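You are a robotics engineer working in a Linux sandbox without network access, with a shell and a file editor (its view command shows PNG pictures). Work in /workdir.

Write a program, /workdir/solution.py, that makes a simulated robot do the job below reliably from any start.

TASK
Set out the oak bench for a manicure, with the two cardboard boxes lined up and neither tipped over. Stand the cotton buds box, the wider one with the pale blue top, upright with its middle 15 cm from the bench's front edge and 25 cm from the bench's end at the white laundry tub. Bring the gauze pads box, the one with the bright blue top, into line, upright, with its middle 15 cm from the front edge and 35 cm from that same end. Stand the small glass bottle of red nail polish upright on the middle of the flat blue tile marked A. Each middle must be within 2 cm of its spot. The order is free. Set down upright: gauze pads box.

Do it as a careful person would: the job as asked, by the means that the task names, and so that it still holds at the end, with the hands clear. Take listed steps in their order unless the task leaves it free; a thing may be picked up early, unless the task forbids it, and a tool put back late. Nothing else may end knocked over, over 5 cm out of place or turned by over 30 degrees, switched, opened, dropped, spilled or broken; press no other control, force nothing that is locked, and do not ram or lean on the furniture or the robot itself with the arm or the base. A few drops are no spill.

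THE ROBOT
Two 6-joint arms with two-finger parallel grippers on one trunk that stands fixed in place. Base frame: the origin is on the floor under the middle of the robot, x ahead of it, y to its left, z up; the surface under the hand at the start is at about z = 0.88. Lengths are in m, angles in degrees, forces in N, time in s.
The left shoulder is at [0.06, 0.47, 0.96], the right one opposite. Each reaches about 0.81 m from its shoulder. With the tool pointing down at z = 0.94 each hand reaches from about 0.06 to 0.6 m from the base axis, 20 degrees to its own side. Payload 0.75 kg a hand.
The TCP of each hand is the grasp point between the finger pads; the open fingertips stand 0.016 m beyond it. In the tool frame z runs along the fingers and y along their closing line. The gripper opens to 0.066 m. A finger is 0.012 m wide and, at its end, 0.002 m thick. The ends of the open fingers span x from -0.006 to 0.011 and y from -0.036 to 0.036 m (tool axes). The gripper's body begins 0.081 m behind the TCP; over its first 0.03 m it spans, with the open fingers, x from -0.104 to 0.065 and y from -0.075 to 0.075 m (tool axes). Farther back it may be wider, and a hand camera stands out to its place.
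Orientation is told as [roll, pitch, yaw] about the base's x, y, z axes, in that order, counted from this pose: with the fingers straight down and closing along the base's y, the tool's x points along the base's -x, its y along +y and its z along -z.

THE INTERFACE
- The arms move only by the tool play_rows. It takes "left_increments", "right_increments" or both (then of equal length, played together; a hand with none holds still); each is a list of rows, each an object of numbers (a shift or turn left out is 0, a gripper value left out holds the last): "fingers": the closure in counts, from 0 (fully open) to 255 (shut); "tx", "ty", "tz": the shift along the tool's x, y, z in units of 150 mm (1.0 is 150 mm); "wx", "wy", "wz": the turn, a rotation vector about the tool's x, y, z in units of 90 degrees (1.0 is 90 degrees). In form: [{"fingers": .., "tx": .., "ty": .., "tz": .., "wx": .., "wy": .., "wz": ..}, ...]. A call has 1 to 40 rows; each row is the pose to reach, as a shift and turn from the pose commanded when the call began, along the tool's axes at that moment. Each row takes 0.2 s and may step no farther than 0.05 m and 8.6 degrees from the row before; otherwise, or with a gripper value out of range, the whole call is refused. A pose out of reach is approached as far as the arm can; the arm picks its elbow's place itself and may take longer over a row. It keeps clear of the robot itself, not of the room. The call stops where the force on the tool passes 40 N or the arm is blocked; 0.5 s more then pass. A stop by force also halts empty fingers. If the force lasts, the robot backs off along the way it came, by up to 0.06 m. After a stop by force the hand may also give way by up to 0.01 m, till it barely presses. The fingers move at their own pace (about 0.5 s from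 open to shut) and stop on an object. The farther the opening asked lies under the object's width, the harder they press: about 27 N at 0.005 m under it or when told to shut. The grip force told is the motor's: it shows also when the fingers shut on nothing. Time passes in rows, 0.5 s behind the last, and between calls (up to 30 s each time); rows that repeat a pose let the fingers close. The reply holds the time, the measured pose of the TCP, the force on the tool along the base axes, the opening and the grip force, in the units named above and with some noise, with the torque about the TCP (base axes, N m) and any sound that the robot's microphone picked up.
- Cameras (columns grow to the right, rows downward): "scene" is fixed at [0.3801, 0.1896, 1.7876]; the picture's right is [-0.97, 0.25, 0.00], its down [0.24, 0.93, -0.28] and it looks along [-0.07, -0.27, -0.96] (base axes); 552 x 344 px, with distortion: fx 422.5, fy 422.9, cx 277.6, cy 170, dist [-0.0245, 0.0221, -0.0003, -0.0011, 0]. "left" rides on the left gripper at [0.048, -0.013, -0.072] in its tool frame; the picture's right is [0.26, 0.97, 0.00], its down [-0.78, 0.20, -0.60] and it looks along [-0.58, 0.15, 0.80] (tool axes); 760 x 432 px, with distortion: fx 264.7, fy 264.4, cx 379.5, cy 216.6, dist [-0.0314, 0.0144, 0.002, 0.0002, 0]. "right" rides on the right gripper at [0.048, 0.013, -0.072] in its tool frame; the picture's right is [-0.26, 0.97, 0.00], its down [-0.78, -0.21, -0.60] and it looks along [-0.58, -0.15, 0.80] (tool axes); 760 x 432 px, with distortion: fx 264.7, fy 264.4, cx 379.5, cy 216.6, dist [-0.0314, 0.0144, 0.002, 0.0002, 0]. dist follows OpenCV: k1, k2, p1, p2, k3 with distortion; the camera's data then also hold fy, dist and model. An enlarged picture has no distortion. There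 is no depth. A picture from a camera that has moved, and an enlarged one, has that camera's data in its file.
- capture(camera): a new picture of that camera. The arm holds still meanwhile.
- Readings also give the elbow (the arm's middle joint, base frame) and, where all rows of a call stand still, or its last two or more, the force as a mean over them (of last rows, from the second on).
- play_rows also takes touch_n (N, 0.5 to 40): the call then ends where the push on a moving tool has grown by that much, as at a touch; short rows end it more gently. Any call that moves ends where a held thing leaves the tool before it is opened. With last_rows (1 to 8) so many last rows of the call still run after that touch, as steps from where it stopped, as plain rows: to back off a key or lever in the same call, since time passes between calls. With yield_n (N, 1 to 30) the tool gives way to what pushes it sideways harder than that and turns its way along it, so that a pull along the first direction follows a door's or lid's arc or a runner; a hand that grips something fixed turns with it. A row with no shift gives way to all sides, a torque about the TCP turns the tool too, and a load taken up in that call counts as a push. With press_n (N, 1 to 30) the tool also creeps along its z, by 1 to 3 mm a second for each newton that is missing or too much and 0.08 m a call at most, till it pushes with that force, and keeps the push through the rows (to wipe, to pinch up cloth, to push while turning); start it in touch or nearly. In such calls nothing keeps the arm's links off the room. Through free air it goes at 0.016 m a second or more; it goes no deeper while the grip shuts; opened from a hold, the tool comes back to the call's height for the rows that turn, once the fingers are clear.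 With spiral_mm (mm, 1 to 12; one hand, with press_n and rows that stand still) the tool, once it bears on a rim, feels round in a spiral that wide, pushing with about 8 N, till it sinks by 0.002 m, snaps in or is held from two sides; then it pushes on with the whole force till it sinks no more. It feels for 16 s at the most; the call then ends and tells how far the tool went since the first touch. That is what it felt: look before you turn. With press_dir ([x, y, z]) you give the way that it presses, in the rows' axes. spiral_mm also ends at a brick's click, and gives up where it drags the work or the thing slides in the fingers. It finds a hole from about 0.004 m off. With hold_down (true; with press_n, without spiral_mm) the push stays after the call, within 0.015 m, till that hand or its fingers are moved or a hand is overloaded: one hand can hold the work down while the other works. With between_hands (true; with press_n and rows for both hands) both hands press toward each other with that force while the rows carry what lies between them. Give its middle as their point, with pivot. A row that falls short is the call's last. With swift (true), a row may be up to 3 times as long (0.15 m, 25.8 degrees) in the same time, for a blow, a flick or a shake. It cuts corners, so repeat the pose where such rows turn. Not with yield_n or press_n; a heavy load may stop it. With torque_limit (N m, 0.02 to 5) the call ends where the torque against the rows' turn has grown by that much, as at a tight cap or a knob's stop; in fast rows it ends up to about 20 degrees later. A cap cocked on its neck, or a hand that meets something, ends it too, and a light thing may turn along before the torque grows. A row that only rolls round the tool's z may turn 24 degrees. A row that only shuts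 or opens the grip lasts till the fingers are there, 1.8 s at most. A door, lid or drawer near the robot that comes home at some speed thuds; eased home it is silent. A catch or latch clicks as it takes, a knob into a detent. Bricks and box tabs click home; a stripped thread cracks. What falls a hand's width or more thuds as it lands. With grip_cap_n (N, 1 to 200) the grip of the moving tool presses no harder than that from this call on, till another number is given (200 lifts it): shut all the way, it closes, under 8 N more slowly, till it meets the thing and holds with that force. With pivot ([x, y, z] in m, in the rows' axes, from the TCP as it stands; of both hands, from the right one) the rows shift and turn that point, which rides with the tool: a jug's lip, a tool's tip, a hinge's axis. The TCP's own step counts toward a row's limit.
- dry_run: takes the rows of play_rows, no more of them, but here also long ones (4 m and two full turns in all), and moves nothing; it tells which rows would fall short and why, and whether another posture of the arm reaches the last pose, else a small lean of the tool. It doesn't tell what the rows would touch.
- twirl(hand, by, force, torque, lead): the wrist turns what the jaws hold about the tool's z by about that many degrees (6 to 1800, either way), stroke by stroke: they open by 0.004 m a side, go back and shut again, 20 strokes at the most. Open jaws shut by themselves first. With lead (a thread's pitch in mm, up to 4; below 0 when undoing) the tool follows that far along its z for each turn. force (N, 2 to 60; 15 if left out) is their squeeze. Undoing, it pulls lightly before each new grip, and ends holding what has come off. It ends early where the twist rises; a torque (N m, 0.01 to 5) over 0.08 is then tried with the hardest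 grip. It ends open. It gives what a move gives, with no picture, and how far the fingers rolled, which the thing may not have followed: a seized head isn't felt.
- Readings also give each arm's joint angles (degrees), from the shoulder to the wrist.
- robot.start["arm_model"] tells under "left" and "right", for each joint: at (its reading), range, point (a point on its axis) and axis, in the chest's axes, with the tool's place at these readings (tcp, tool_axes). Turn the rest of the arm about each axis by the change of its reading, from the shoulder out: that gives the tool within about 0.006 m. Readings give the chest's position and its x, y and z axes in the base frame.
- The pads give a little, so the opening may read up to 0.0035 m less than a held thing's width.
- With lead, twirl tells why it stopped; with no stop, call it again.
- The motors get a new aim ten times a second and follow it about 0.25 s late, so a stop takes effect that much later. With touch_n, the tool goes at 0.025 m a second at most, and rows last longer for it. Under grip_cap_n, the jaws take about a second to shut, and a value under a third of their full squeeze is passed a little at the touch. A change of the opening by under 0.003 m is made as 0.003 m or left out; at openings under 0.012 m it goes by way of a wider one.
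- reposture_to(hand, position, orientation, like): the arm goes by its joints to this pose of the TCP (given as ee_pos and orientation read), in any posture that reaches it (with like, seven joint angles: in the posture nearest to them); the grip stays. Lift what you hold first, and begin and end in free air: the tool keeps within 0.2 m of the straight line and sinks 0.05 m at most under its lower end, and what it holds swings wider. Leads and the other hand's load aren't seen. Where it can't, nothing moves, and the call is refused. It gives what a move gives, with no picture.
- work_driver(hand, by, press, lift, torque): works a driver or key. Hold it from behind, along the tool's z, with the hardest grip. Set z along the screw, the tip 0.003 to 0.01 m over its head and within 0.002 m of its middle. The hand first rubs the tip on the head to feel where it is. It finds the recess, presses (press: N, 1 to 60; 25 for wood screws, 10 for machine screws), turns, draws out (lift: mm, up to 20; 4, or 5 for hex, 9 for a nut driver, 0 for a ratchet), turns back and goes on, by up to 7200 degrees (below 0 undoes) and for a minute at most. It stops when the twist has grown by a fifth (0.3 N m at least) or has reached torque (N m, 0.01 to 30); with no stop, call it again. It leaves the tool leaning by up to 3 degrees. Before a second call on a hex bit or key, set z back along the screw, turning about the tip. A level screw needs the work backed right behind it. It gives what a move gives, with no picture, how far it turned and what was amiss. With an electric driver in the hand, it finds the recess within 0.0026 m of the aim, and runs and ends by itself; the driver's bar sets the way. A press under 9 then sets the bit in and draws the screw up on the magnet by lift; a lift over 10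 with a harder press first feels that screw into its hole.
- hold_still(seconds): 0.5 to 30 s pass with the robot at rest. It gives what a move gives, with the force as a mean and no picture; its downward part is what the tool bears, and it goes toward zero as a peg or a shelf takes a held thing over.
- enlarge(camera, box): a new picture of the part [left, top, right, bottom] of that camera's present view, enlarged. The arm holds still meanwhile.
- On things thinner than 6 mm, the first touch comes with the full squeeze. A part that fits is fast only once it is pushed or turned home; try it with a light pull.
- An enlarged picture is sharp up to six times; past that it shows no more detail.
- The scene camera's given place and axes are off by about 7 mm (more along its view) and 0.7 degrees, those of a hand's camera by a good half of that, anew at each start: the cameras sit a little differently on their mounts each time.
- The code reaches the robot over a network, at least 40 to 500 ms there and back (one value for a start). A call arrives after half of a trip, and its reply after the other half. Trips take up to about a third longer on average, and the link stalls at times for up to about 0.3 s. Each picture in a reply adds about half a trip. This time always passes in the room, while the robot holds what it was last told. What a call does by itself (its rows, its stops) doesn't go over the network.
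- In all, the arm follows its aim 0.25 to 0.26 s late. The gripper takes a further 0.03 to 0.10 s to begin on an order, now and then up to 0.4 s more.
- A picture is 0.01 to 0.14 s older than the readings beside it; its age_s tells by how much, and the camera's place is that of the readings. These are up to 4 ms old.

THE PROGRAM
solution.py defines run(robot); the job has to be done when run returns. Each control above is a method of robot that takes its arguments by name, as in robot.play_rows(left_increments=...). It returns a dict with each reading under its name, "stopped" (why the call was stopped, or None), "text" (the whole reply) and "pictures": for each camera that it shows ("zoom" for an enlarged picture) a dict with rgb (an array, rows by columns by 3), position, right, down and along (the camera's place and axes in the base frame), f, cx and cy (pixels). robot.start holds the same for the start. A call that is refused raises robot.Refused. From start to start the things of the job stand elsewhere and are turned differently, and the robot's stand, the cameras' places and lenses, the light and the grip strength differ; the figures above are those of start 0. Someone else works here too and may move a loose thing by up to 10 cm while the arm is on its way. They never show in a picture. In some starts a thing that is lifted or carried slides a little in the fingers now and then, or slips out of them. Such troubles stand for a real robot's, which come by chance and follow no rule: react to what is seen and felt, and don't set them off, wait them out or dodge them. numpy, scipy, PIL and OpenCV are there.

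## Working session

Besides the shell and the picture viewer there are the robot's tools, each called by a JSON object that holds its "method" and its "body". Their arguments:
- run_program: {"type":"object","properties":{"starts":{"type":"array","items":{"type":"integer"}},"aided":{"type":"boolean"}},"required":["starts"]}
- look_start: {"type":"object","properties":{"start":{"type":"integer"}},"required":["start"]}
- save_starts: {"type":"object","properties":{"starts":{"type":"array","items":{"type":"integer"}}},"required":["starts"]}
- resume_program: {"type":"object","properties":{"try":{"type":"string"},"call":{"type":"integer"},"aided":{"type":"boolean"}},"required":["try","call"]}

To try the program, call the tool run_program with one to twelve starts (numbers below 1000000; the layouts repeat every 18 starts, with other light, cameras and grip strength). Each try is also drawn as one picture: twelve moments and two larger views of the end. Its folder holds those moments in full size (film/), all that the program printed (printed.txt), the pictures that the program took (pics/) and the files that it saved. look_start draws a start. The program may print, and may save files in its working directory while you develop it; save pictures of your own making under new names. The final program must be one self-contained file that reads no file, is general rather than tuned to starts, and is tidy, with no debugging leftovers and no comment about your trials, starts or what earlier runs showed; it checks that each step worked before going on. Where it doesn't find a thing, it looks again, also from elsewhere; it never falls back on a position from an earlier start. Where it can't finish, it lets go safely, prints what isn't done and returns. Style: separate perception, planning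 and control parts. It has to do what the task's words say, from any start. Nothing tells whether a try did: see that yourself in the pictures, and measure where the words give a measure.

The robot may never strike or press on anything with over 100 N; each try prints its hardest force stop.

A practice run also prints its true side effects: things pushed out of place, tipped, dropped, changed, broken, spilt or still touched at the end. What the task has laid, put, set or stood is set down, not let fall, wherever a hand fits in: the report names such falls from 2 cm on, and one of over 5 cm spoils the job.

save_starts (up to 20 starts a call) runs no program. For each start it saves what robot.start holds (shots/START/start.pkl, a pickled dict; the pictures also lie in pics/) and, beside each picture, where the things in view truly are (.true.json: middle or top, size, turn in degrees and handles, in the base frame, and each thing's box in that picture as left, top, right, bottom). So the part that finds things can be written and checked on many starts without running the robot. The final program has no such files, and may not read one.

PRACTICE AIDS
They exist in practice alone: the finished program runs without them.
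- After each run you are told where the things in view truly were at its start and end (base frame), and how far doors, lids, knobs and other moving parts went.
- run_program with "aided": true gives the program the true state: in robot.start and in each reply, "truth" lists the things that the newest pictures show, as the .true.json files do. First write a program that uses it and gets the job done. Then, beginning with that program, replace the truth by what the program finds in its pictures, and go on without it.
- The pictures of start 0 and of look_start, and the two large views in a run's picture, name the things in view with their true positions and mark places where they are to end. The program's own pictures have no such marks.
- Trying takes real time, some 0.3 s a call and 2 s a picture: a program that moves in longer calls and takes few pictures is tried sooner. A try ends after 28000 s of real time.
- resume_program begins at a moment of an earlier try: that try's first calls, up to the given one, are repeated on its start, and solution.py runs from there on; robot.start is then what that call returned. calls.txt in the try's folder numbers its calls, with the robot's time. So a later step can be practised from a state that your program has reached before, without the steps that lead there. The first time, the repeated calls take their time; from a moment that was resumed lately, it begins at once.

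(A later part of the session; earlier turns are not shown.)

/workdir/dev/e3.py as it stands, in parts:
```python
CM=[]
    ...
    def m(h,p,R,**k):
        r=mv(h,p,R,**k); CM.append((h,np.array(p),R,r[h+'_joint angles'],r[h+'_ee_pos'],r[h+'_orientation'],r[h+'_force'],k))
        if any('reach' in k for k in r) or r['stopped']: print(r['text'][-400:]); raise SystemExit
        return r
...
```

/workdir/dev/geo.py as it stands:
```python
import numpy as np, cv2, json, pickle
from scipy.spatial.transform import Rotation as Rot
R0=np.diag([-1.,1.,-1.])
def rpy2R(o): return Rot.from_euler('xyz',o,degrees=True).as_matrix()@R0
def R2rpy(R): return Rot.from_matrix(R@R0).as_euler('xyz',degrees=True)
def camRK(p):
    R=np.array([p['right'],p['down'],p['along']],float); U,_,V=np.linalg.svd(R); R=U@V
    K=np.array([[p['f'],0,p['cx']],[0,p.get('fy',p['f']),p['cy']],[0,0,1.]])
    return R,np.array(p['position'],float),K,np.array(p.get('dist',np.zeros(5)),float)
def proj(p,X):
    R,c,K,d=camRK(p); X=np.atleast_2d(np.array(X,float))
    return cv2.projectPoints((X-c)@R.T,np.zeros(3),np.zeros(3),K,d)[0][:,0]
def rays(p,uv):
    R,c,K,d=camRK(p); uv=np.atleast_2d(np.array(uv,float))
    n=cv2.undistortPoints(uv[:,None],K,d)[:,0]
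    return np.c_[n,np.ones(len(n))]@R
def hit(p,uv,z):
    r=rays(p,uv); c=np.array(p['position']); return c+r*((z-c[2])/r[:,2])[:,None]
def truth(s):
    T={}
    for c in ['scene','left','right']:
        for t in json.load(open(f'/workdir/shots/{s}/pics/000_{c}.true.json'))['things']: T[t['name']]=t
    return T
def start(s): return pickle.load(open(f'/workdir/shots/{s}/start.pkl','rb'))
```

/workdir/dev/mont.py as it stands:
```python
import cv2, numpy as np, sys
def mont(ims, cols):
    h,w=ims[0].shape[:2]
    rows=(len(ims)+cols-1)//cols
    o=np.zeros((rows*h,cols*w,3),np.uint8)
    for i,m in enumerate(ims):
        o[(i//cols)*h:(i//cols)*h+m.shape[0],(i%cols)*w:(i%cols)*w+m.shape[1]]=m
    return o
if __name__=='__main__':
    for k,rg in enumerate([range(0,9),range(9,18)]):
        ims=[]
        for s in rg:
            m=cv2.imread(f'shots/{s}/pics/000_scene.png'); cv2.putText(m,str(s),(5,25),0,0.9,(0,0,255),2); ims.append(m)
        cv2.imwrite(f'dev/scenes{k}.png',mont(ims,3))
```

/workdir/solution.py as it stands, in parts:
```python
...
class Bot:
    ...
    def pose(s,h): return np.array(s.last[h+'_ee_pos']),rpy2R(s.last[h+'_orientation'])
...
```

```bash
cd /workdir
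cat > dev/kin.py <<'E'
from geo import *
class Kin:
    def __init__(s,m):
        s.keep=[i for i,a in enumerate(m['axis']) if np.any(a)]
        s.at=np.array(m['at'])[s.keep]; s.P=np.array(m['point'])[s.keep]+[0,0,.96]; s.A=np.array(m['axis'])[s.keep]; s.A/=np.linalg.norm(s.A,axis=1)[:,None]
        s.p=np.array(m['tcp'])+[0,0,.96]; s.R=Rot.from_matrix(np.array(m['tool_axes']).T).as_matrix()
    def fk(s,q):
        R=np.eye(3); t=np.zeros(3); P=[];A=[]
        for p,a,d in zip(s.P,s.A,np.radians(q-s.at)):
            P.append(R@p+t); A.append(R@a)
            r=Rot.from_rotvec(a*d).as_matrix(); t=R@(p-r@p)+t; R=R@r
        p=R@s.p+t; A=np.array(A)
        return p,R@s.R,np.r_[np.cross(A,p-np.array(P)).T,A.T]
    def ik(s,p,R,q):
        q=np.array(q,float)
        for i in range(20):
            a,B,J=s.fk(q); e=np.r_[p-a,Rot.from_matrix(R@B.T).as_rotvec()]
            q+=np.degrees(np.linalg.solve(J,e))
            if np.abs(e).max()<1e-6: break
        return q
E
python3 - <<'E'
import sys; sys.path.insert(0,'dev')
from kin import *
np.set_printoptions(suppress=True,linewidth=200,precision=2)
allr=[]
for s in (5,22,27):
    L=pickle.load(open(f'runs/006_start{s}/log.pkl','rb')); CM=pickle.load(open(f'runs/006_start{s}/cm.pkl','rb'))
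    K={h:Kin(L[0][1]['arm_model'][h]) for h in ('left','right')}
    prev={}
    for h,p,R,q,pos,ori,F,k in CM:
        q=np.array(q)[K[h].keep]; qc=K[h].ik(p,R,q)
        d=qc-prev.get(h,K[h].at); prev[h]=qc
        fe=(K[h].fk(q)[0]-pos)*1000
        allr.append((s,h,d,q-qc,qc))
        if s==22 and len(allr)%1==0: print(h[0],k['tag'][:4].ljust(4),'dq',d.round(1),'err',(q-qc).round(2),'fk',fe.round(1))
for s in (5,22,27):
  for h in ('right','left'):
    D=np.array([r[2] for r in allr if r[:2]==(s,h)]);E=np.array([r[3] for r in allr if r[:2]==(s,h)])
    print(s,h,'up',np.array([E[D[:,j]>2.5,j].mean() if (D[:,j]>2.5).any() else np.nan for j in range(6)]),'down',np.array([E[D[:,j]<-2.5,j].mean() if (D[:,j]<-2.5).any() else np.nan for j in range(6)]))
E
```

```text
l park dq [-59.6 -41.   34.3  -0.1   6.  -59.5] err [-0.19  1.18  1.05 -0.1  -0.38 -0.15] fk [ 0.1 -0.3  0.2]
r park dq [-37.3 -31.3  30.5   0.1   0.3 -37.3] err [-0.09  0.96  0.48 -0.01 -0.28 -0.04] fk [-0.4  0.1 -0.2]
r b45  dq [ 21.5  28.7   0.4   0.  -74.1 -12.8] err [-0.2   0.16  0.65 -0.02  0.76 -0.03] fk [ 0.1  0.1 -0.1]
r b45  dq [ 0.   8.2 -1.3  0.  -6.8 -0. ] err [-0.1   0.3   0.59  0.17  0.78 -0.32] fk [-0.3 -0.4 -0.2]
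r b45  dq [ 0.   7.9 -4.   0.  -3.9 -0. ] err [ 0.    0.27  0.89  0.07  0.51 -0.22] fk [-0.3  0.1 -0.3]
r out  dq [ -0.  -16.1   5.3  -0.   10.8   0. ] err [ 0.2   1.86  0.35 -0.42 -0.04  0.67] fk [-0.2  0.2 -0.2]
r b25  dq [  0.   13.4 -29.6  -0.   36.1   0. ] err [ 0.2   0.22  0.83 -0.21 -0.08  0.46] fk [-0.5  0.2 -0.1]
r b25  dq [ 0.   4.6  3.7  0.  -8.3 -0. ] err [ 0.1   0.61 -0.48 -0.21  0.64  0.46] fk [-0.1 -0.2 -0.3]
r b25  dq [ 0.   5.4  0.2  0.  -5.7 -0. ] err [ 0.1   0.08  0.38 -0.21  0.3   0.46] fk [-0.2 -0.4 -0.6]
r out  dq [ -0. -10.  -4.  -0.  14.   0.] err [ 0.    2.62  0.63 -0.21 -0.18  0.26] fk [0.1 0.3 0.4]
r line dq [  6.7 -12.7  20.2  16.1   4.8 -53.2] err [-0.25  2.09 -0.27 -0.16 -0.11 -0.  ] fk [-0.1  0.1 -0.1]
r line dq [-3.6 -3.5  4.5  0.8  0.1 -3.9] err [ 0.1   1.92 -0.03 -0.41 -0.02  0.19] fk [-0.2 -0.   0.2]
r line dq [-3.9 -3.2  3.9  0.8  0.5 -4.2] err [ 0.33  1.93 -0.3  -0.52 -0.03  0.46] fk [ 0.1 -0.3  0.3]
r line dq [-4.3 -2.9  3.3  0.8  0.9 -4.4] err [ 0.26  1.81 -0.22 -0.47 -0.04  0.41] fk [-0.1  0.  -0.3]
r line dq [ 4.3  2.9 -3.3 -0.8 -0.9  4.4] err [ 0.03  0.13  0.7  -0.22  0.17 -0.04] fk [ 0.2 -0.1  0.2]
r line dq [ 3.9  3.2 -3.9 -0.8 -0.5  4.2] err [ 0.1   0.22  0.77 -0.21  0.18  0.09] fk [-0.2 -0.1 -0.7]
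r line dq [ 3.6  3.5 -4.5 -0.8 -0.1  3.9] err [ 0.05  0.09  0.83 -0.26  0.29  0.1 ] fk [-0.4 -0.3 -0.9]
r line dq [ 3.2  3.8 -5.1 -0.9  0.4  3.6] err [-0.07  0.06  0.92 -0.2  -0.07 -0.05] fk [-0.1 -0.7 -0.3]
r line dq [ 0.  -0.1 -0.6 -0.1  0.7  0.2] err [ 0.03  0.36  0.36 -0.23 -0.08  0.04] fk [ 0.2 -0.2  0.2]
r line dq [ 0.  -0.1 -0.7 -0.1  0.7  0.2] err [ 0.13  0.44  0.61 -0.26 -0.09  0.14] fk [ 0.2 -0.2  0.2]
r line dq [ 0.  -0.1 -0.7 -0.1  0.7  0.2] err [ 0.23  0.52  0.38 -0.19 -0.    0.14] fk [-0.7  0.3  0.5]
r line dq [ 0.  -0.1 -0.7 -0.1  0.7  0.2] err [ 0.23  0.68  0.46 -0.22  0.08  0.13] fk [-0.3  0.4 -0.4]
r line dq [-0.   0.1  0.7  0.1 -0.7 -0.2] err [ 0.23  0.62 -0.22 -0.29  0.5   0.34] fk [-0.1  0.2 -0.3]
r line dq [-0.   0.1  0.7  0.1 -0.7 -0.2] err [ 0.23  0.54 -0.19 -0.36  0.41  0.54] fk [-0.2 -0.1 -0.6]
r line dq [-0.   0.1  0.7  0.1 -0.7 -0.2] err [ 0.23  0.46 -0.24 -0.43  0.52  0.44] fk [-0.1 -0.1 -0.3]
r line dq [-0.   0.1  0.6  0.1 -0.7 -0.2] err [ 0.23  0.36 -0.28 -0.5   0.33  0.35] fk [ 0.2 -0.   0.1]
r line dq [-0.   0.1  0.6  0.1 -0.7 -0.2] err [ 0.23  0.36 -0.31 -0.47  0.44  0.36] fk [-0.4 -0.2 -0.3]
r line dq [-0.   0.1  0.6  0.1 -0.7 -0.2] err [ 0.23  0.25 -0.23 -0.45  0.45  0.47] fk [-0.2  0.3  0.5]
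r line dq [ 0.  -0.3 -1.6 -0.2  1.8  0.5] err [ 0.23  0.61  0.44 -0.26 -0.12 -0.05] fk [-0.4  0.3 -0.5]
r line dq [ 0.4 -0.5  0.7 -0.1 -0.3  0.4] err [-0.06  1.16 -0.2  -0.19  0.17 -0.11] fk [-0.2 -0.1 -0.7]
r line dq [ 0.4 -0.5  0.7 -0.1 -0.3  0.4] err [-0.17  1.6  -0.13 -0.11  0.45 -0.17] fk [-0.5  0.   0.3]
r line dq [ 0.4 -0.5  0.7 -0.1 -0.3  0.4] err [-0.08  2.13 -0.14 -0.23  0.43 -0.04] fk [ 0.1 -0.6 -0.5]
r line dq [ 0.4 -0.5  0.7 -0.1 -0.3  0.4] err [ 0.01  2.26 -0.24 -0.24  0.5   0.08] fk [-0.5  0.  -0.2]
r line dq [-0.4  0.5 -0.7  0.1  0.3 -0.4] err [ 0.12  1.73  0.46 -0.33  0.23  0.16] fk [-0.1 -0.1 -0.4]
r line dq [-0.4  0.5 -0.7  0.1  0.3 -0.4] err [ 0.13  1.2   0.87 -0.41 -0.05  0.23] fk [ 0.2 -0.4 -0.2]
r line dq [-0.4  0.5 -0.7  0.1  0.3 -0.4] err [ 0.24  0.66  0.6  -0.49 -0.03  0.39] fk [ 0.3 -0.4 -0.5]
r line dq [-0.4  0.5 -0.7  0.1  0.3 -0.4] err [ 0.33  0.11  0.54 -0.46 -0.02  0.35] fk [-0.1  0.1  0.4]
r park dq [-31.4 -33.2  14.4 -15.1  32.5  62.3] err [ 0.21  1.36  0.48 -0.01 -0.08  0.16] fk [-0.1 -0.2 -0.1]
l box  dq [ 35.3  23.9 -10.6  17.9 -22.6 -56.8] err [ 0.22  0.04  0.74 -0.47 -0.01  0.47] fk [ 0.3 -0.2  0.2]
l box  dq [  2.7   3.2   6.7   0.5 -10.3  -0.6] err [ 0.02  0.32 -0.61 -0.37  0.39  0.55] fk [ 0.2 -0.  -0. ]
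l box  dq [-2.7 -3.2 -6.7 -0.5 10.3  0.6] err [ 0.22  2.24  0.64 -0.07 -0.31 -0.03] fk [0.4 0.1 0.2]
l box  dq [ 13.9  20.4 -28.9  -3.1   4.3  15.9] err [-0.36  0.24  0.95  0.01 -0.17 -0.33] fk [ 0.4  0.1 -0.1]
l box  dq [ 1.8  2.9  6.2  0.1 -9.2 -0.6] err [-0.26  0.47 -0.64 -0.05  0.55  0.25] fk [0.2 0.1 0.1]
l box  dq [-1.8 -2.9 -6.2 -0.1  9.2  0.6] err [ 0.14  2.84  0.55 -0.09 -0.07 -0.03] fk [ 0.2  0.4 -0.3]
5 right up [-0.11  0.18  0.1  -0.36 -0.28  0.04] down [0.21 1.74 0.98 0.19 0.4  0.32]
5 left up [-0.21 -0.05  0.56 -0.15 -0.4  -0.15] down [ 0.02  1.54  1.04  0.02 -0.02  0.01]
22 right up [-0.05  0.21  0.   -0.16 -0.1   0.05] down [ 0.17  1.82  0.8  -0.01  0.6   0.17]
22 left up [-0.04  0.27 -0.06 -0.47 -0.23 -0.33] down [0.01 2.09 0.72 0.01 0.31 0.16]
27 right up [-0.24  0.13  0.08 -0.06 -0.2  -0.23] down [0.15 1.8  0.8  0.09 0.53 0.09]
27 left up [-0.18  0.    0.34 -0.16 -0.43 -0.19] down [0.01 1.5  1.11  nan 0.09 0.16]
```

```bash
cd /workdir
python3 - <<'E'
import sys; sys.path.insert(0,'dev')
from geo import *
from mont import mont
ims=[]
for s in (5,22,27):
    L=pickle.load(open(f'runs/006_start{s}/log.pkl','rb'))
    row=[]
    P=[(t,c,p) for t,r in L[1:] for c,p in r['pictures'].items()]
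    for t,c,p in [P[2],P[5],P[6],P[8]]:
        m=p['rgb'][...,::-1].copy()
        if c=='zoom': m=m[:344,60:60+400]
        else: m=m[:344,200:600]
        ims.append(np.ascontiguousarray(m))
cv2.imwrite('dev/t.png',mont(ims,4))
E
```

```text
(no output)
```

View /workdir/dev/t.png

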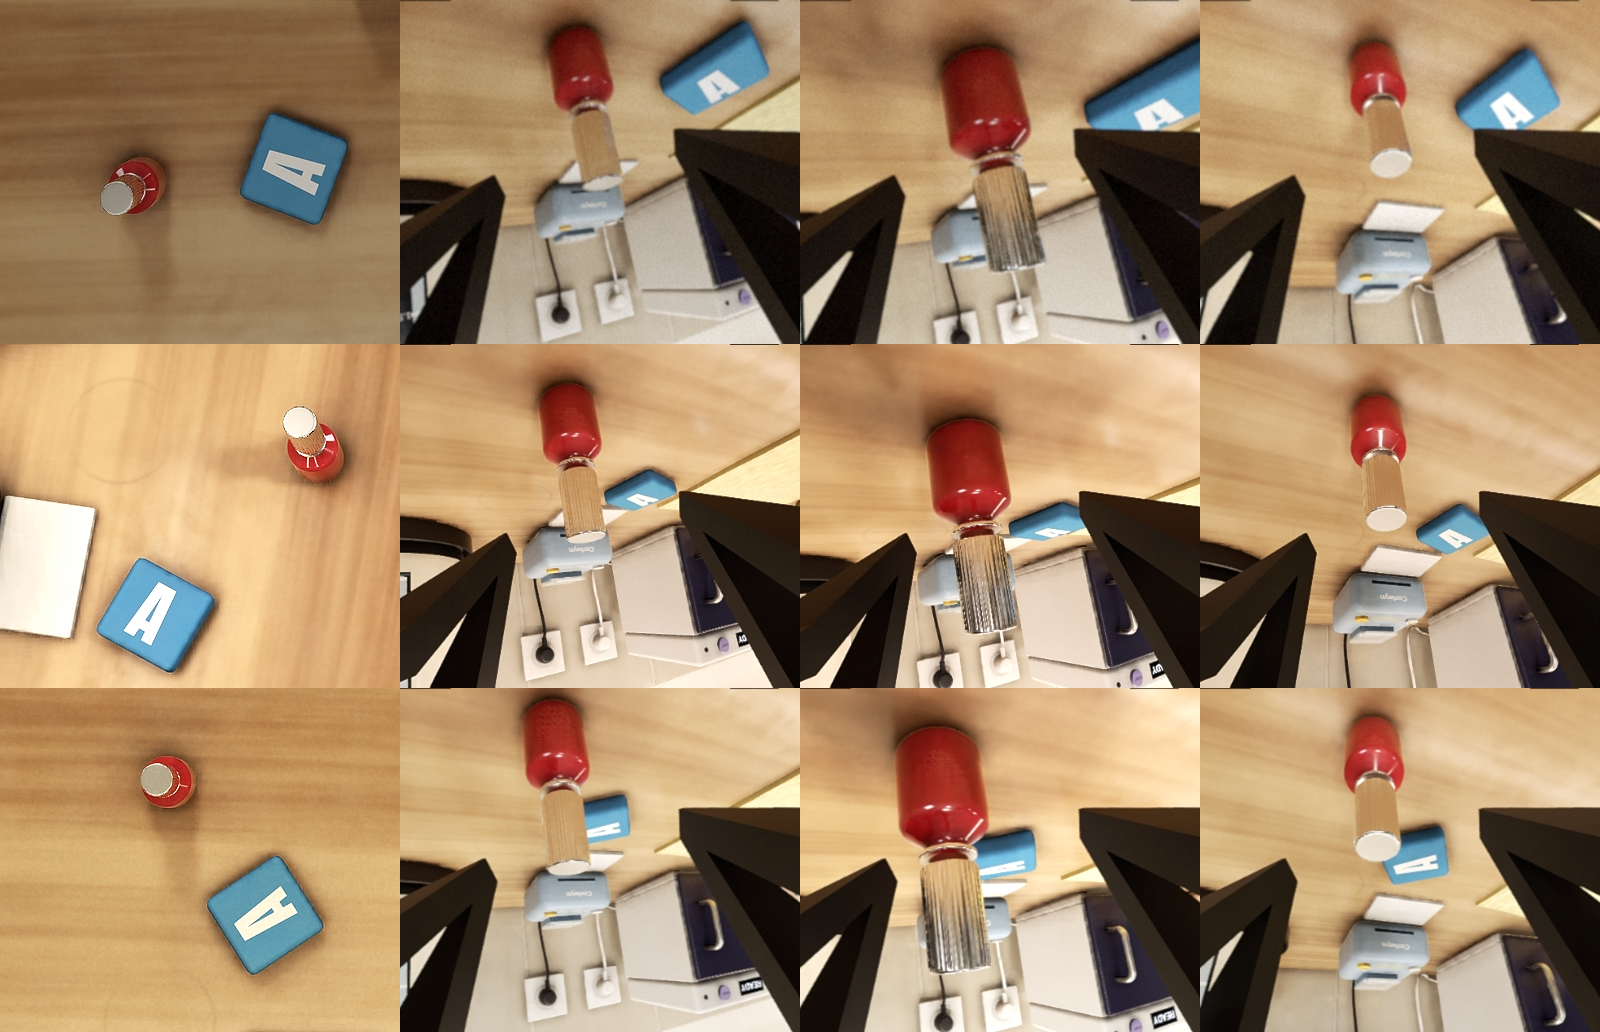

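```bash
cd /workdir; cat > dev/tips.py <<'E'
import sys; sys.path.insert(0,'dev')
from geo import *
from mont import mont
np.set_printoptions(suppress=True,linewidth=200,precision=2)
def tips(p):
    g=cv2.GaussianBlur(p['rgb'].max(2).astype(np.float32),(0,0),0.6)
    m=(g<95).astype(np.uint8); m[:60]=0
    m=cv2.morphologyEx(m,cv2.MORPH_OPEN,np.ones((3,3),np.uint8))
    m[215:]=0
    n,lab,st,_=cv2.connectedComponentsWithStats(m)
    out=[]
    for sgn in (-1,1):
        best=None
        for i in range(1,n):
            ys,xs=np.nonzero(lab==i)
            if st[i,4]<300 or ys.max()<214 or np.sign(xs.mean()-385)!=sgn: continue
            k=np.argmax(-ys-sgn*xs*0.6); 
            if abs(xs[k]-385)>140: continue
            best=(xs[k],ys[k])
        out.append(best)
    return out
def toolrays(p,R,uv): return rays(p,uv)@R
L=pickle.load(open('runs/005_start5/log.pkl','rb'))
for t,r in L:
    if t in('f60','f120','f0') and 'right' in r['pictures']: print(t,tips(r['pictures']['right']))
res={'left':[],'right':[]}
for s in range(36):
    d=start(s)
    for h in res:
        p=d['pictures'][h]; R=rpy2R(d[h+'_orientation']); t=tips(p)
        if None in t: continue
        r=toolrays(p,R,t)
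        k=np.linalg.lstsq(np.c_[-r[0],r[1]],[0,0.070,0],rcond=None)[0]
        mid=(r[0]*k[0]+r[1]*k[1])/2
        given=R.T@(p['position']-np.array(d[h+'_ee_pos']))
        res[h].append(np.r_[given,mid,r[1]*k[1]-r[0]*k[0]]*1000)
for h in res:
    a=np.array(res[h]); print(h,len(a)); print(a[:12]); print('mean',a.mean(0),'\nstd',a.std(0)); print('tip mid',(a[:,:3]+a[:,3:6]).mean(0))
E
python3 dev/tips.py
```

```text
f60 [(np.int64(314), np.int64(171)), (np.int64(451), np.int64(60))]
f120 [(np.int64(332), np.int64(166)), (np.int64(451), np.int64(60))]
f0 [(np.int64(323), np.int64(193)), (np.int64(451), np.int64(60))]
left 35
[[ 48.19 -12.86 -70.7  -40.1   16.49  92.42  -0.51  70.    -0.22]
 [ 48.   -13.17 -71.21 -45.79   9.1   95.03  -0.59  69.99  -0.28]
 [ 48.89 -12.9  -70.56 -44.14  18.25  92.21  -0.18  70.    -0.09]
 [ 48.27 -12.43 -70.32 -42.73  14.4   93.79  -0.26  70.    -0.12]
 [ 48.07 -13.12 -71.03 -44.89  12.18  94.69  -0.22  70.    -0.11]
 [ 44.44 -12.21 -65.6  -50.67  12.65 100.05  -0.83  69.99  -0.42]
 [ 48.57 -12.54 -70.8  -38.91  10.73  82.17  -0.37  70.    -0.17]
 [ 48.07 -13.16 -71.09 -38.68   8.88  88.37  -0.23  70.    -0.1 ]
 [ 47.8  -12.81 -70.85 -35.77  10.06  82.27  -0.4   70.    -0.17]
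 [ 47.74 -12.56 -68.89 -51.6   15.04  98.73  -0.63  69.99  -0.33]
 [ 48.2  -12.56 -71.09 -43.16  16.27  92.6   -0.56  69.99  -0.26]
 [ 48.09 -13.08 -70.68 -37.41  12.2   86.57  -0.59  69.99  -0.26]]
mean [ 48.14 -12.81 -70.68 -42.98  14.01  93.03   0.24  69.59   0.32] 
std [0.7  0.28 0.97 7.34 5.94 8.73 3.75 2.37 2.96]
tip mid [ 5.15  1.2  22.35]
right 35
[[ 47.25  12.47 -71.36 -44.34 -14.05  91.94   0.66  69.99   0.32]
 [ 48.13  11.99 -71.71 -37.83 -10.16  87.4   -0.04  70.    -0.02]
 [ 49.03  12.73 -71.54 -43.86 -12.39  90.3   -0.04  70.    -0.02]
 [ 47.9   13.61 -71.46 -44.1  -15.25  94.49   0.9   69.99   0.42]
 [ 48.18  11.98 -71.65 -39.51 -10.16  91.63   0.73  69.99   0.31]
 [ 48.68  12.31 -71.83 -38.62 -10.34  93.01   0.27  70.     0.11]
 [ 48.75  13.24 -71.49 -41.5  -14.3   94.7    0.08  70.     0.03]
 [ 48.78  11.97 -71.75 -37.86 -14.69  92.69   0.05  70.     0.02]
 [ 47.7   12.39 -71.46 -44.8  -11.74  91.27   0.3   70.     0.15]
 [ 49.4   12.98 -71.38 -46.2  -12.14  91.52   0.47  70.     0.24]
 [ 47.73  12.71 -71.57 -36.38 -12.15  84.64  -0.06  70.    -0.03]
 [ 48.    11.88 -71.47 -39.28 -10.62  95.22   0.39  70.     0.16]]
mean [ 48.27  12.63 -71.55 -42.44 -12.94  92.48   0.21  70.     0.1 ] 
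std [0.6  0.57 0.19 3.43 2.28 3.89 0.32 0.   0.15]
tip mid [ 5.83 -0.31 20.94]
```

```bash
mkdir -p /workdir/src; cd /workdir
cat > src/00_head.py <<'E'
"""Sets out the oak bench for a manicure.

Perception fits the outlines of the things and of the bench's edges to the pictures, and keeps
one estimate of where they stand and of how far the cameras and hands are from their readings.
Planning picks an order, a grip and a low way across the bench for each thing.
Control moves the arms, guides each grasp by the hand's camera and checks every step.
"""
import itertools
from dataclasses import dataclass, replace

import cv2
import numpy as np
from scipy import sparse
from scipy.sparse.csgraph import dijkstra
from scipy.spatial.transform import Rotation

# ---------------------------------------------------------------------------------------------
# The job, its things and the robot's hands (metres, radians, base frame)
# ---------------------------------------------------------------------------------------------

HANDS = ("left", "right")
BENCH_Z = 0.88
BENCH_THICKNESS = 0.03
UP = np.array([0.0, 0.0, 1.0])


@dataclass(frozen=True)
class Thing:
    """A thing of the job. Its own frame lies at the middle of its foot, x along its length."""
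    name: str
    shape: str
    size: tuple
    colour: str


COTTON = Thing("cotton buds box", "box", (0.100, 0.040, 0.080), "pale")
GAUZE = Thing("gauze pads box", "box", (0.085, 0.040, 0.085), "bright")
BOTTLE = Thing("nail polish bottle", "bottle", (0.030, 0.030, 0.073), "red")
TILE = Thing("tile", "tile", (0.052, 0.052, 0.014), "bright")
THINGS = (COTTON, GAUZE, TILE, BOTTLE)

# Where the boxes belong: distance from the bench's front edge and from its end at the tub.
SPOTS = {COTTON: (0.15, 0.25), GAUZE: (0.15, 0.35)}
TOLERANCE = 0.02

# The bottle's profile as (radius, height) rings.
BOTTLE_BODY = ((0.0140, 0.0005), (0.0150, 0.0030), (0.0150, 0.0300))
BOTTLE_CAP = ((0.0095, 0.0400), (0.0092, 0.0728))

FULL_OPENING = 0.066
FINGERTIP_Z = 0.016
# Corners of the finger on the tool's +y side, with y counted from half the opening.
FINGER = np.array([[0.008, 0.0003, 0.016], [-0.004, 0.0003, 0.016],
                   [0.008, 0.0023, 0.016], [-0.004, 0.0023, 0.016],
                   [0.023, 0.002, -0.036], [-0.024, 0.002, -0.036],
                   [0.020, 0.022, -0.030], [-0.021, 0.022, -0.030],
                   [0.020, 0.002, -0.075], [-0.020, 0.002, -0.075],
                   [0.020, 0.024, -0.075], [-0.020, 0.024, -0.075]])


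# ---------------------------------------------------------------------------------------------
# Geometry
# ---------------------------------------------------------------------------------------------

TOOL_DOWN = np.diag([-1.0, 1.0, -1.0])


def unit(v):
    return v / np.maximum(np.linalg.norm(v, axis=-1, keepdims=True), 1e-12)


def wrap(angle, period=2 * np.pi):
    return (angle + period / 2) % period - period / 2


def turn(rotvec):
    return cv2.Rodrigues(np.asarray(rotvec, float))[0]


def rotvec_of(axes):
    return Rotation.from_matrix(axes).as_rotvec()


def yawed(angle):
    return turn(UP * angle)


@dataclass(frozen=True, eq=False)
class Frame:
    """A place and three axes (the columns of a rotation matrix)."""
    origin: np.ndarray
    axes: np.ndarray

    def to_base(self, points):
        return points @ self.axes.T + self.origin

    def to_own(self, points):
        return (points - self.origin) @ self.axes

    def inverse(self):
        return Frame(-self.origin @ self.axes, self.axes.T)

    def __matmul__(self, other):
        return Frame(self.to_base(other.origin), self.axes @ other.axes)

    def nudged(self, shift, rotvec=(0.0, 0.0, 0.0)):
        """This frame shifted and turned about its origin, both along the base's axes."""
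        return Frame(self.origin + shift, turn(rotvec) @ self.axes)


def standing(pose, foot=BENCH_Z):
    """The frame of something that stands upright at pose = (x, y, yaw)."""
    return Frame(np.array([pose[0], pose[1], foot]), yawed(pose[2]))


def read_tool(reply, hand):
    axes = Rotation.from_euler("xyz", reply[hand + "_orientation"], degrees=True).as_matrix()
    return Frame(np.array(reply[hand + "_ee_pos"], float), axes @ TOOL_DOWN)


def rings(profile, count=24):
    angles = np.linspace(0, 2 * np.pi, count, endpoint=False)
    return np.array([[r * np.cos(a), r * np.sin(a), z] for r, z in profile for a in angles])


def corners(thing):
    """Points in the thing's own frame whose convex hull is its shape."""
    length, width, height = thing.size
    signs = np.array([[1, 1, 1], [-1, 1, 1], [-1, -1, 1], [1, -1, 1]])
    if thing.shape == "bottle":
        return rings(BOTTLE_BODY + BOTTLE_CAP)
    if thing.shape == "box":
        return np.vstack([signs * [length / 2, width / 2, z] for z in (0.0, height)])
    rounded = [[length / 2 - a, width / 2 - b, z]
               for a, b in ((0.0, 0.004), (0.004, 0.0), (0.0012, 0.0012))
               for z in (0.002, height - 0.002)]
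    rounded += [[length / 2 - 0.002, width / 2 - 0.002, z] for z in (0.0, height)]
    return np.vstack([signs * point for point in rounded])


def finger_corners(side, opening):
    return (FINGER + [0.0, opening / 2, 0.0]) * [1, side, 1]
E
cat > src/10_picture.py <<'E'


# ---------------------------------------------------------------------------------------------
# Perception: pictures and outlines
# ---------------------------------------------------------------------------------------------

OAK_CHROMA = np.array([0.18, -0.33])
NEAREST = 0.012


def ramp(values, low, high):
    return np.clip((values - low) / (high - low), 0.0, 1.0).astype(np.float32)


class Picture:
    """An undistorted picture with its colour cues, each a map of values from 0 to 1."""

    def __init__(self, data):
        axes = np.array([data["right"], data["down"], data["along"]], float).T
        self.given = Frame(np.array(data["position"], float), Rotation.from_matrix(axes).as_matrix())
        self.focal = np.array([data["f"], data.get("fy", data["f"])])
        self.centre = np.array([data["cx"], data["cy"]])
        rgb = np.ascontiguousarray(data["rgb"], np.float32)
        self.height, self.width = rgb.shape[:2]
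        self.clear = np.ones(rgb.shape[:2], np.float32)
        if "dist" in data:
            rgb = self._undistorted(rgb, np.array(data["dist"], float))
        self.rgb = cv2.GaussianBlur(rgb, (0, 0), 0.7)
        self.cues = self._colour_cues()

    def _undistorted(self, rgb, dist):
        lens = np.array([[self.focal[0], 0, self.centre[0]], [0, self.focal[1], self.centre[1]], [0, 0, 1]])
        maps = cv2.initUndistortRectifyMap(lens, dist, None, lens, (self.width, self.height), cv2.CV_32F)
        self.clear = cv2.remap(self.clear, *maps, cv2.INTER_NEAREST)
        return cv2.remap(rgb, *maps, cv2.INTER_LINEAR, borderMode=cv2.BORDER_REPLICATE)

    def _colour_cues(self):
        """Colour classes, after the oak in view has been used to balance colour and exposure."""
        logs = np.log(self.rgb + 8)
        chroma = np.dstack([logs[..., 0] - logs[..., 1], logs[..., 2] - logs[..., 1]])
        level = self.rgb.max(axis=2)
        oak = (np.abs(chroma - OAK_CHROMA) < [0.13, 0.13]).all(axis=2) & (level > 110)
        oak_level = 190.0
        if oak.mean() > 0.03:
            chroma += np.clip(OAK_CHROMA - np.median(chroma[oak], axis=0), -0.08, 0.08)
            oak_level = np.median(level[oak])
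        redness, blueness = chroma[..., 0], chroma[..., 1] - chroma[..., 0]
        level = level / oak_level
        lit = ramp(level, 0.22, 0.40)
        bright = ramp(-redness, 0.17, 0.32) * ramp(level, 0.12, 0.25)
        cool = np.maximum(ramp(blueness, -0.42, -0.14) * lit, bright)
        return {"red": ramp(redness, 0.40, 0.70) * ramp(level, 0.15, 0.30),
                "bright": bright,
                "pale": ramp(blueness, -0.02, 0.06) * (1 - bright) * ramp(level, 0.45, 0.60),
                "cool": cool,
                "pale outline": cool - 0.5 * bright,
                "bright outline": 0.5 * cool + 0.5 * bright,
                "oak": ramp(level * (1 - np.exp(blueness)), 0.05, 0.30),
                "dark": 1 - ramp(level, 0.30, 0.60)}

    def project(self, camera, points):
        own = camera.to_own(points)
        return own[..., :2] / np.maximum(own[..., 2:], NEAREST) * self.focal + self.centre

    def sample(self, image, pixels):
        """Values of a map at pixels of any shape; zero outside the picture."""
        flat = np.clip(pixels, -9, 9999).reshape(-1, 2).astype(np.float32)
        padded = np.vstack([flat, np.zeros((-len(flat) % 256 or 256, 2), np.float32)]).reshape(-1, 256, 2)
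        values = cv2.remap(image, padded, None, cv2.INTER_LINEAR)
        return values.reshape(-1, *image.shape[2:])[:len(flat)].reshape(*pixels.shape[:-1], *image.shape[2:])

    def hull_mask(self, camera, points, margin):
        """The pixels that a convex body covers, and `margin` pixels round them."""
        mask = np.zeros((self.height, self.width), np.uint8)
        own = camera.to_own(points)
        ahead, behind = own[own[:, 2] >= NEAREST], own[own[:, 2] < NEAREST]
        if len(ahead):
            cuts = [a + (b - a) * (a[2] - NEAREST) / (a[2] - b[2]) for a in ahead for b in behind]
            pixels = self.project(camera, camera.to_base(np.vstack([ahead, *cuts])))
            hull = cv2.convexHull(np.round(pixels).astype(np.int32))
            cv2.fillConvexPoly(mask, hull, 1)
            cv2.polylines(mask, [hull], True, 1, max(1, 2 * margin))
        return mask.astype(np.float32)

    def hide(self, camera, points, margin):
        self.clear = self.clear * (1 - self.hull_mask(camera, points, margin))


@dataclass(eq=False)
class Outline:
    """Points on a body's edges, each with the direction that leads out of it as the eye sees it.

    Going outward, the named cue falls; with no cue, the colour changes in some way.
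    """
    points: np.ndarray
    outward: np.ndarray
    cue: str


def outline_along(segments, eye, inner, cue, spacing):
    points, tangents = [np.zeros((0, 3))], [np.zeros((0, 3))]
    for a, b in segments:
        count = max(1, round(np.linalg.norm(b - a) / spacing))
        points.append(a + np.outer((np.arange(count) + 0.5) / count, b - a))
        tangents.append(np.tile(b - a, (count, 1)))
    points = np.vstack(points)
    outward = unit(np.cross(np.vstack(tangents), points - eye))
    outward *= np.sign(np.sum(outward * (points - inner), axis=1))[:, None]
    return Outline(points, outward, cue)


def rim(points, eye):
    """Index pairs of the edges that bound a convex body as the eye sees it."""
    rays = unit(points - eye)
    ahead = unit(rays.mean(axis=0))
    across = np.linalg.svd(ahead[None])[2][1:]
    flat = rays @ across.T / np.maximum(rays @ ahead, 0.02)[:, None]
    hull = cv2.convexHull(flat.astype(np.float32), returnPoints=False).ravel()
    return list(zip(hull, np.roll(hull, -1)))


def silhouette(points, eye, cue, spacing):
    segments = [(points[i], points[j]) for i, j in rim(points, eye)]
    return outline_along(segments, eye, points.mean(axis=0), cue, spacing)


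def box_creases(thing, eye, spacing):
    """The edges between two faces of a box that both face the eye."""
    points, middle = corners(thing), UP * thing.size[2] / 2
    half = np.array(thing.size) / 2
    facing = np.sign(eye - middle) * (np.abs(eye - middle) - half > 0.04 * np.linalg.norm(eye - middle))
    sides = np.sign(points - middle)
    segments = [(points[i], points[j]) for i, j in itertools.combinations(range(8), 2)
                if np.sum((sides[i] == sides[j]) & (sides[i] == facing)) == 2]
    return outline_along(segments, eye, middle, None, spacing)


def bottle_outlines(eye):
    """The red body's rim where the cap leaves it free, and the cap's top."""
    sight = unit(eye - UP * 0.03)
    glass_mirrors_bench = sight[2] > np.cos(np.radians(35))
    body = silhouette(rings(BOTTLE_BODY[-1:] if glass_mirrors_bench else BOTTLE_BODY, 32), eye, "red", 0.003)
    shoulder = BOTTLE_BODY[-1][1]
    towards_eye = body.points[:, None] + np.linspace(0, 0.08, 41)[:, None] * unit(eye - body.points)[:, None]
    covered = ((np.linalg.norm(towards_eye[..., :2], axis=2) < 0.0125) & (towards_eye[..., 2] > shoulder)
               & (towards_eye[..., 2] < BOTTLE.size[2] + 0.002)).any(axis=1)
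    if sight[2] < np.sin(np.radians(40)):
        covered |= body.outward[:, 2] > 0.35
    outlines = [Outline(body.points[~covered], body.outward[~covered], "red")]
    if unit(eye - UP * BOTTLE.size[2])[2] > 0.4:
        outlines.append(silhouette(rings(BOTTLE_CAP[-1:], 16), eye, "cool", 0.004))
    return outlines


def thing_outlines(thing, eye):
    """The outlines of a thing in its own frame, for an eye given in that frame."""
    if thing.shape == "bottle":
        return bottle_outlines(eye)
    if thing.shape == "tile":
        return [silhouette(corners(thing), eye, "bright", 0.004)]
    return [silhouette(corners(thing), eye, thing.colour + " outline", 0.004), box_creases(thing, eye, 0.004)]


def bench_outlines(eye):
    """The front edge and the end of the bench, whose frame lies at the corner between them."""
    outlines = []
    for across, far in ((0, [0.0, 0.95, 0.0]), (1, [0.42, 0.0, 0.0])):
        corner = -UP * BENCH_THICKNESS * (eye[across] < 0)
        outlines.append(outline_along([(corner, corner + far)], eye, np.array([0.3, 0.5, 0.0]), "oak", 0.008))
    return outlines


def colour_spots(thing):
    """Points in the thing's own frame at which its colour shows from above."""
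    length, width, height = thing.size
    if thing.shape == "bottle":
        return rings([(0.0125, BOTTLE_BODY[-1][1])], 12)
    if thing.shape == "tile":
        return rings([(0.021, height)], 12)
    return np.array([[x * length, y * width, height] for x in np.linspace(-0.4, 0.4, 5) for y in (-0.3, 0.0, 0.3)])


@dataclass(eq=False)
class Edges:
    """Where the points of an outline were found: a pixel on the edge, and the edge's normal."""
    points: np.ndarray
    pixels: np.ndarray
    normals: np.ndarray
    slack: np.ndarray
    in_view: int


def trace(picture, camera, frame, outline, reach, clear):
    """Looks across an outline for its edge, up to `reach` times each point's slack away."""
    points = frame.to_base(outline.points)
    depth = camera.to_own(points)[:, 2]
    pixels = picture.project(camera, points)
    keep = (depth > 2 * NEAREST) & (picture.sample(clear, pixels) > 0.99)
    points, depth, pixels = points[keep], depth[keep], pixels[keep]
    outward = outline.outward[keep] @ frame.axes.T
    tangent = np.cross(outward, points - camera.origin)
    along = unit(picture.project(camera, points + 1e-4 * unit(tangent)) - pixels)
    normals = along[:, ::-1] * [1, -1]
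    normals *= np.sign(np.sum(normals * (picture.project(camera, points + 1e-4 * outward) - pixels), axis=1))[:, None]
    slack = 0.8 + 0.0005 * picture.focal[0] / depth
    if not len(points):
        return Edges(outline.points[keep], pixels, normals, slack, 0)

    span = int(np.ceil(reach * slack.max())) + 5
    offsets = np.arange(-span, span + 1.0)
    across = pixels[:, None] + offsets[:, None] * normals[:, None]
    colours = picture.sample(picture.rgb, across)
    change = np.linalg.norm(np.roll(colours, -1, axis=1) - np.roll(colours, 1, axis=1), axis=2)

    def mean_at(values, shifts):
        return np.mean([np.roll(values, -shift, axis=1) for shift in shifts], axis=0)

    if outline.cue:
        cue = picture.sample(picture.cues[outline.cue], across)
        step = mean_at(cue, (-3, -2, -1)) - mean_at(cue, (1, 2, 3))
        score = np.where(step > 0.25, step * np.sqrt(change), 0.0)
    else:
        score = np.where(change > 9, np.sqrt(change), 0.0)
    nearness = 1 - 0.5 * (offsets / (reach * slack[:, None])) ** 2
    score *= np.where(nearness >= 0.5, nearness, 0.0)
    score *= mean_at(picture.sample(clear, across), (-2, 0, 2)) > 0.99

    rows, best = np.arange(len(points)), score.argmax(axis=1)
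    found = score[rows, best] > 0
    window = np.clip(best[:, None] + np.arange(-2, 3), 0, 2 * span)
    weights = change[rows[:, None], window] ** 3 + 1e-9
    shift = np.sum(weights * offsets[window], axis=1) / weights.sum(axis=1)
    pixels = pixels + shift[:, None] * normals
    return Edges(outline.points[keep][found], pixels[found], normals[found], slack[found], len(points))


def misses(picture, camera, frame, edges):
    """How far each point's image lies from its edge, in units of its slack."""
    gaps = picture.project(camera, frame.to_base(edges.points)) - edges.pixels
    return np.sum(gaps * edges.normals, axis=1) / edges.slack


def contrast(picture, camera, frame, outlines, shifts, probe, least):
    """For each shift of a body: the mean fall of the cues across its outlines.

    The mean is taken over at least `least` points, so that a body barely in view scores low.
    """
    total, count = 0.0, 0.0
    for outline in outlines:
        if outline.cue and len(outline.points):
            sides = [picture.project(camera, frame.to_base(outline.points + s * outline.outward) + shifts[:, None])
                     for s in (-probe, probe)]
            seen = picture.sample(picture.clear, sides[0]) * picture.sample(picture.clear, sides[1])
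            inner, outer = (picture.sample(picture.cues[outline.cue], side) for side in sides)
            total, count = total + np.sum((inner - outer) * seen, axis=1), count + seen.sum(axis=1)
    return total / np.maximum(count, least)
E
cat > dev/fing.py <<'E'
import sys; sys.path.insert(0,'dev')
exec(open('src/00_head.py').read()); exec(open('src/10_picture.py').read())
from geo import start
from mont import mont
ims=[]
for s,h in [(0,'right'),(0,'left'),(6,'left'),(5,'left')]:
    d=start(s); P=Picture(d['pictures'][h]); T=read_tool(d,h); cam=T.inverse()@P.given
    mid={(0,'right'):[-44.34,-14.05,91.94],(0,'left'):[-40.1,16.49,92.42],(6,'left'):[-38.91,10.73,82.17],(5,'left'):[-50.67,12.65,100.05]}[s,h]
    cam=Frame(np.array([.008,0,.016])-np.array(mid)*.000951,cam.axes)
    m=np.clip((P.rgb[...,::-1]/255)**0.6*255,0,255).astype(np.uint8).copy()
    for side in(-1,1):
        k=P.hull_mask(cam,finger_corners(side,.066),0)
        cs,_=cv2.findContours(k.astype(np.uint8),0,1); cv2.drawContours(m,cs,-1,(0,255,0),1)
        for u in P.project(cam,finger_corners(side,.066)): cv2.circle(m,tuple(int(v) for v in u),2,(0,0,255),-1)
    ims.append(m)
cv2.imwrite('dev/t.png',mont(ims,2))
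E
python3 dev/fing.py
```

```text
(no output)
```

View /workdir/dev/t.png

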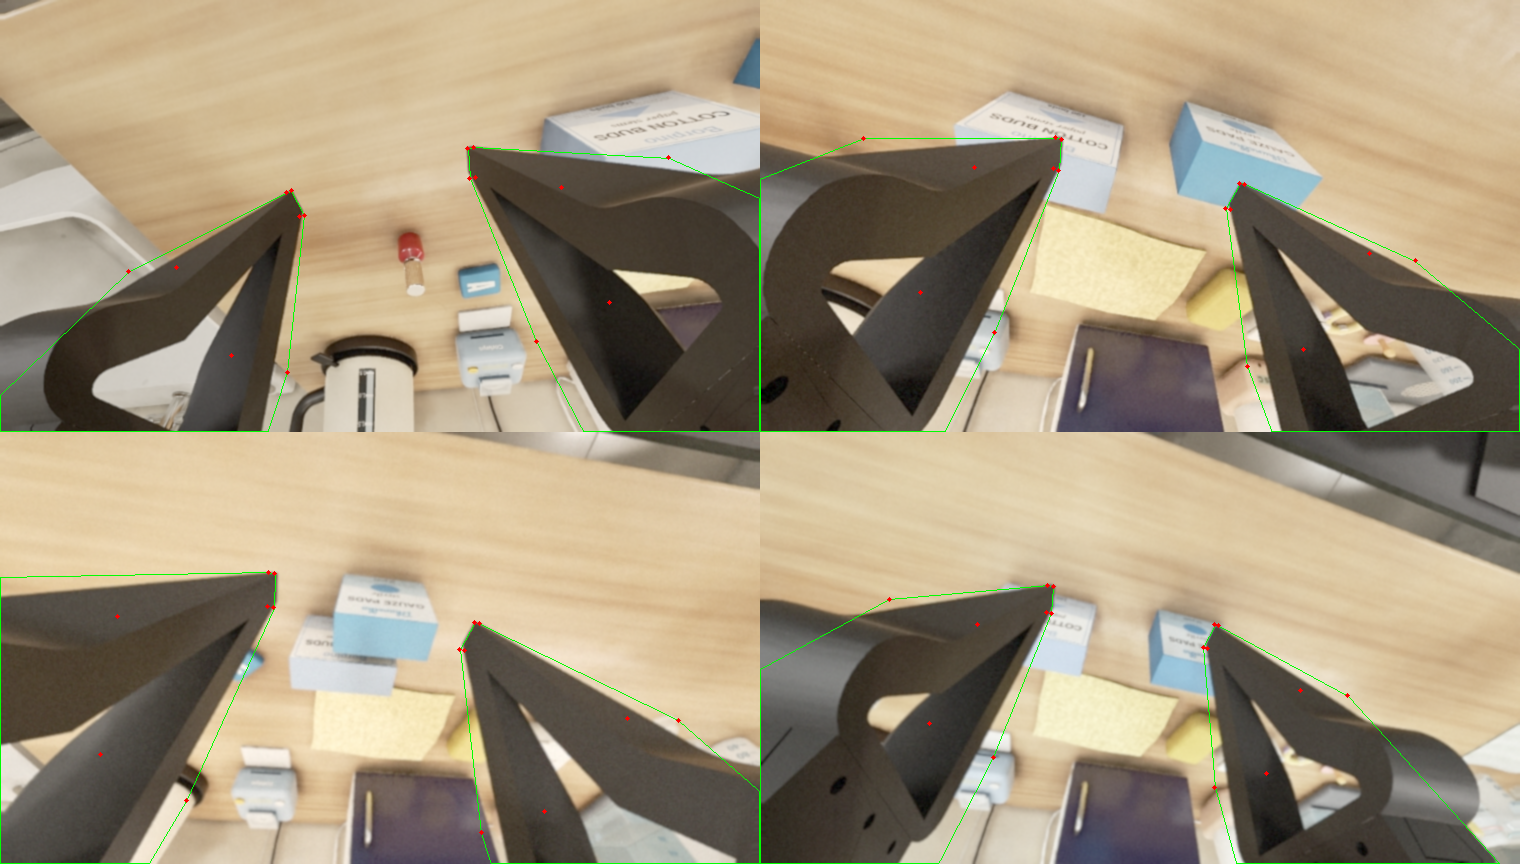

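```bash
cd /workdir; cat > dev/fing2.py <<'E'
import sys; sys.path.insert(0,'dev')
exec(open('src/00_head.py').read()); exec(open('src/10_picture.py').read())
from geo import start
from scipy.optimize import least_squares
np.set_printoptions(suppress=True,linewidth=200,precision=2)
def poly(a,side):
    xb,kx,ky,lx,ly=a
    return (np.array([[kx,ky,-.030],[.008,.0023,.016],[.008,.0003,.016],[xb,.0003,.016],[lx,ly,-.036]])+[0,.033,0])*[1,side,1]
a=np.array([-.003,.017,.022,-.022,.006])
D=[]
for s in range(0,36,2):
  for h in HANDS:
    d=start(s); P=Picture(d['pictures'][h]); T=read_tool(d,h); cam=T.inverse()@P.given
    def outl(cam,side):
        q=poly(a,side); return outline_along([(q[0]*.6+q[1]*.4,q[1]),(q[2],q[3]),(q[3],q[4]*.6+q[3]*.4)],cam.origin,q.mean(0),'dark',.002)
    g=np.arange(-.014,.0141,.002); sh=np.array(list(itertools.product(g,g,g)))
    I=Frame(np.zeros(3),np.eye(3))
    sc=contrast(P,cam,I,[outl(cam,-1),outl(cam,1)],sh,.0015,10)
    D.append([P,cam,-sh[sc.argmax()],sc.max()])
print(np.array([d[3] for d in D]))
for it in range(4):
    M=[]
    for P,cam,sh,_ in D:
        c=cam.nudged(sh); m=[]
        for side in(-1,1):
            q=poly(a,side)
            for i,j,lo,hi in((1,0,.08,.7),(2,3,.2,.8),(3,4,.08,.7)):
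                o=outline_along([(q[i]+(q[j]-q[i])*lo,q[i]+(q[j]-q[i])*hi)],c.origin,q.mean(0),'dark',.002)
                e=trace(P,c,I,o,3 if it<2 else 1.5,P.clear); m.append((side,i,j,e.pixels))
        M.append(m)
    def res(x):
        out=[]
        for k,((P,cam,sh,_),m) in enumerate(zip(D,M)):
            c=cam.nudged(x[5+3*k:8+3*k])
            for side,i,j,px in m:
                u=P.project(c,poly(x[:5],side)); t=unit(u[j]-u[i]); out.append((px-u[i])@[t[1],-t[0]])
        return np.concatenate(out)
    r=least_squares(res,np.r_[a,np.ravel([d[2] for d in D])],loss='soft_l1',x_scale=.001,max_nfev=8)
    a=r.x[:5]
    for k,d in enumerate(D): d[2]=r.x[5+3*k:8+3*k]
    print(a*1000,np.median(np.abs(r.fun)))
for k in (0,1):
    S=np.array([d[1].origin+d[2] for d in D[k::2]])*1000; print(HANDS[k],S.mean(0),S.std(0))
E
time python3 dev/fing2.py
```

```text
[0.97 0.99 0.96 0.99 1.   1.   0.99 1.   0.98 0.99 0.95 0.91 0.94 1.   0.98 0.9  0.99 0.99 0.96 0.99 0.99 0.96 0.97 1.   1.   1.   0.99 1.   1.   1.   1.   1.   0.99 0.99 1.   1.  ]
[ -2.33  17.04  22.64 -20.74   5.28] 0.20522600944338315
[ -1.95  17.26  22.16 -20.2    5.21] 0.18284957496918652
[ -1.95  17.23  22.22 -20.16   5.19] 0.18003185569729954
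[ -1.95  17.23  22.21 -20.16   5.18] 0.1806592444296008
left [ 48.31 -12.63 -71.3 ] [3.05 2.82 3.97]
right [ 49.01  12.37 -72.8 ] [2.73 2.01 2.99]
real	0m12.128s
user	0m13.242s
sys	0m0.851s
```

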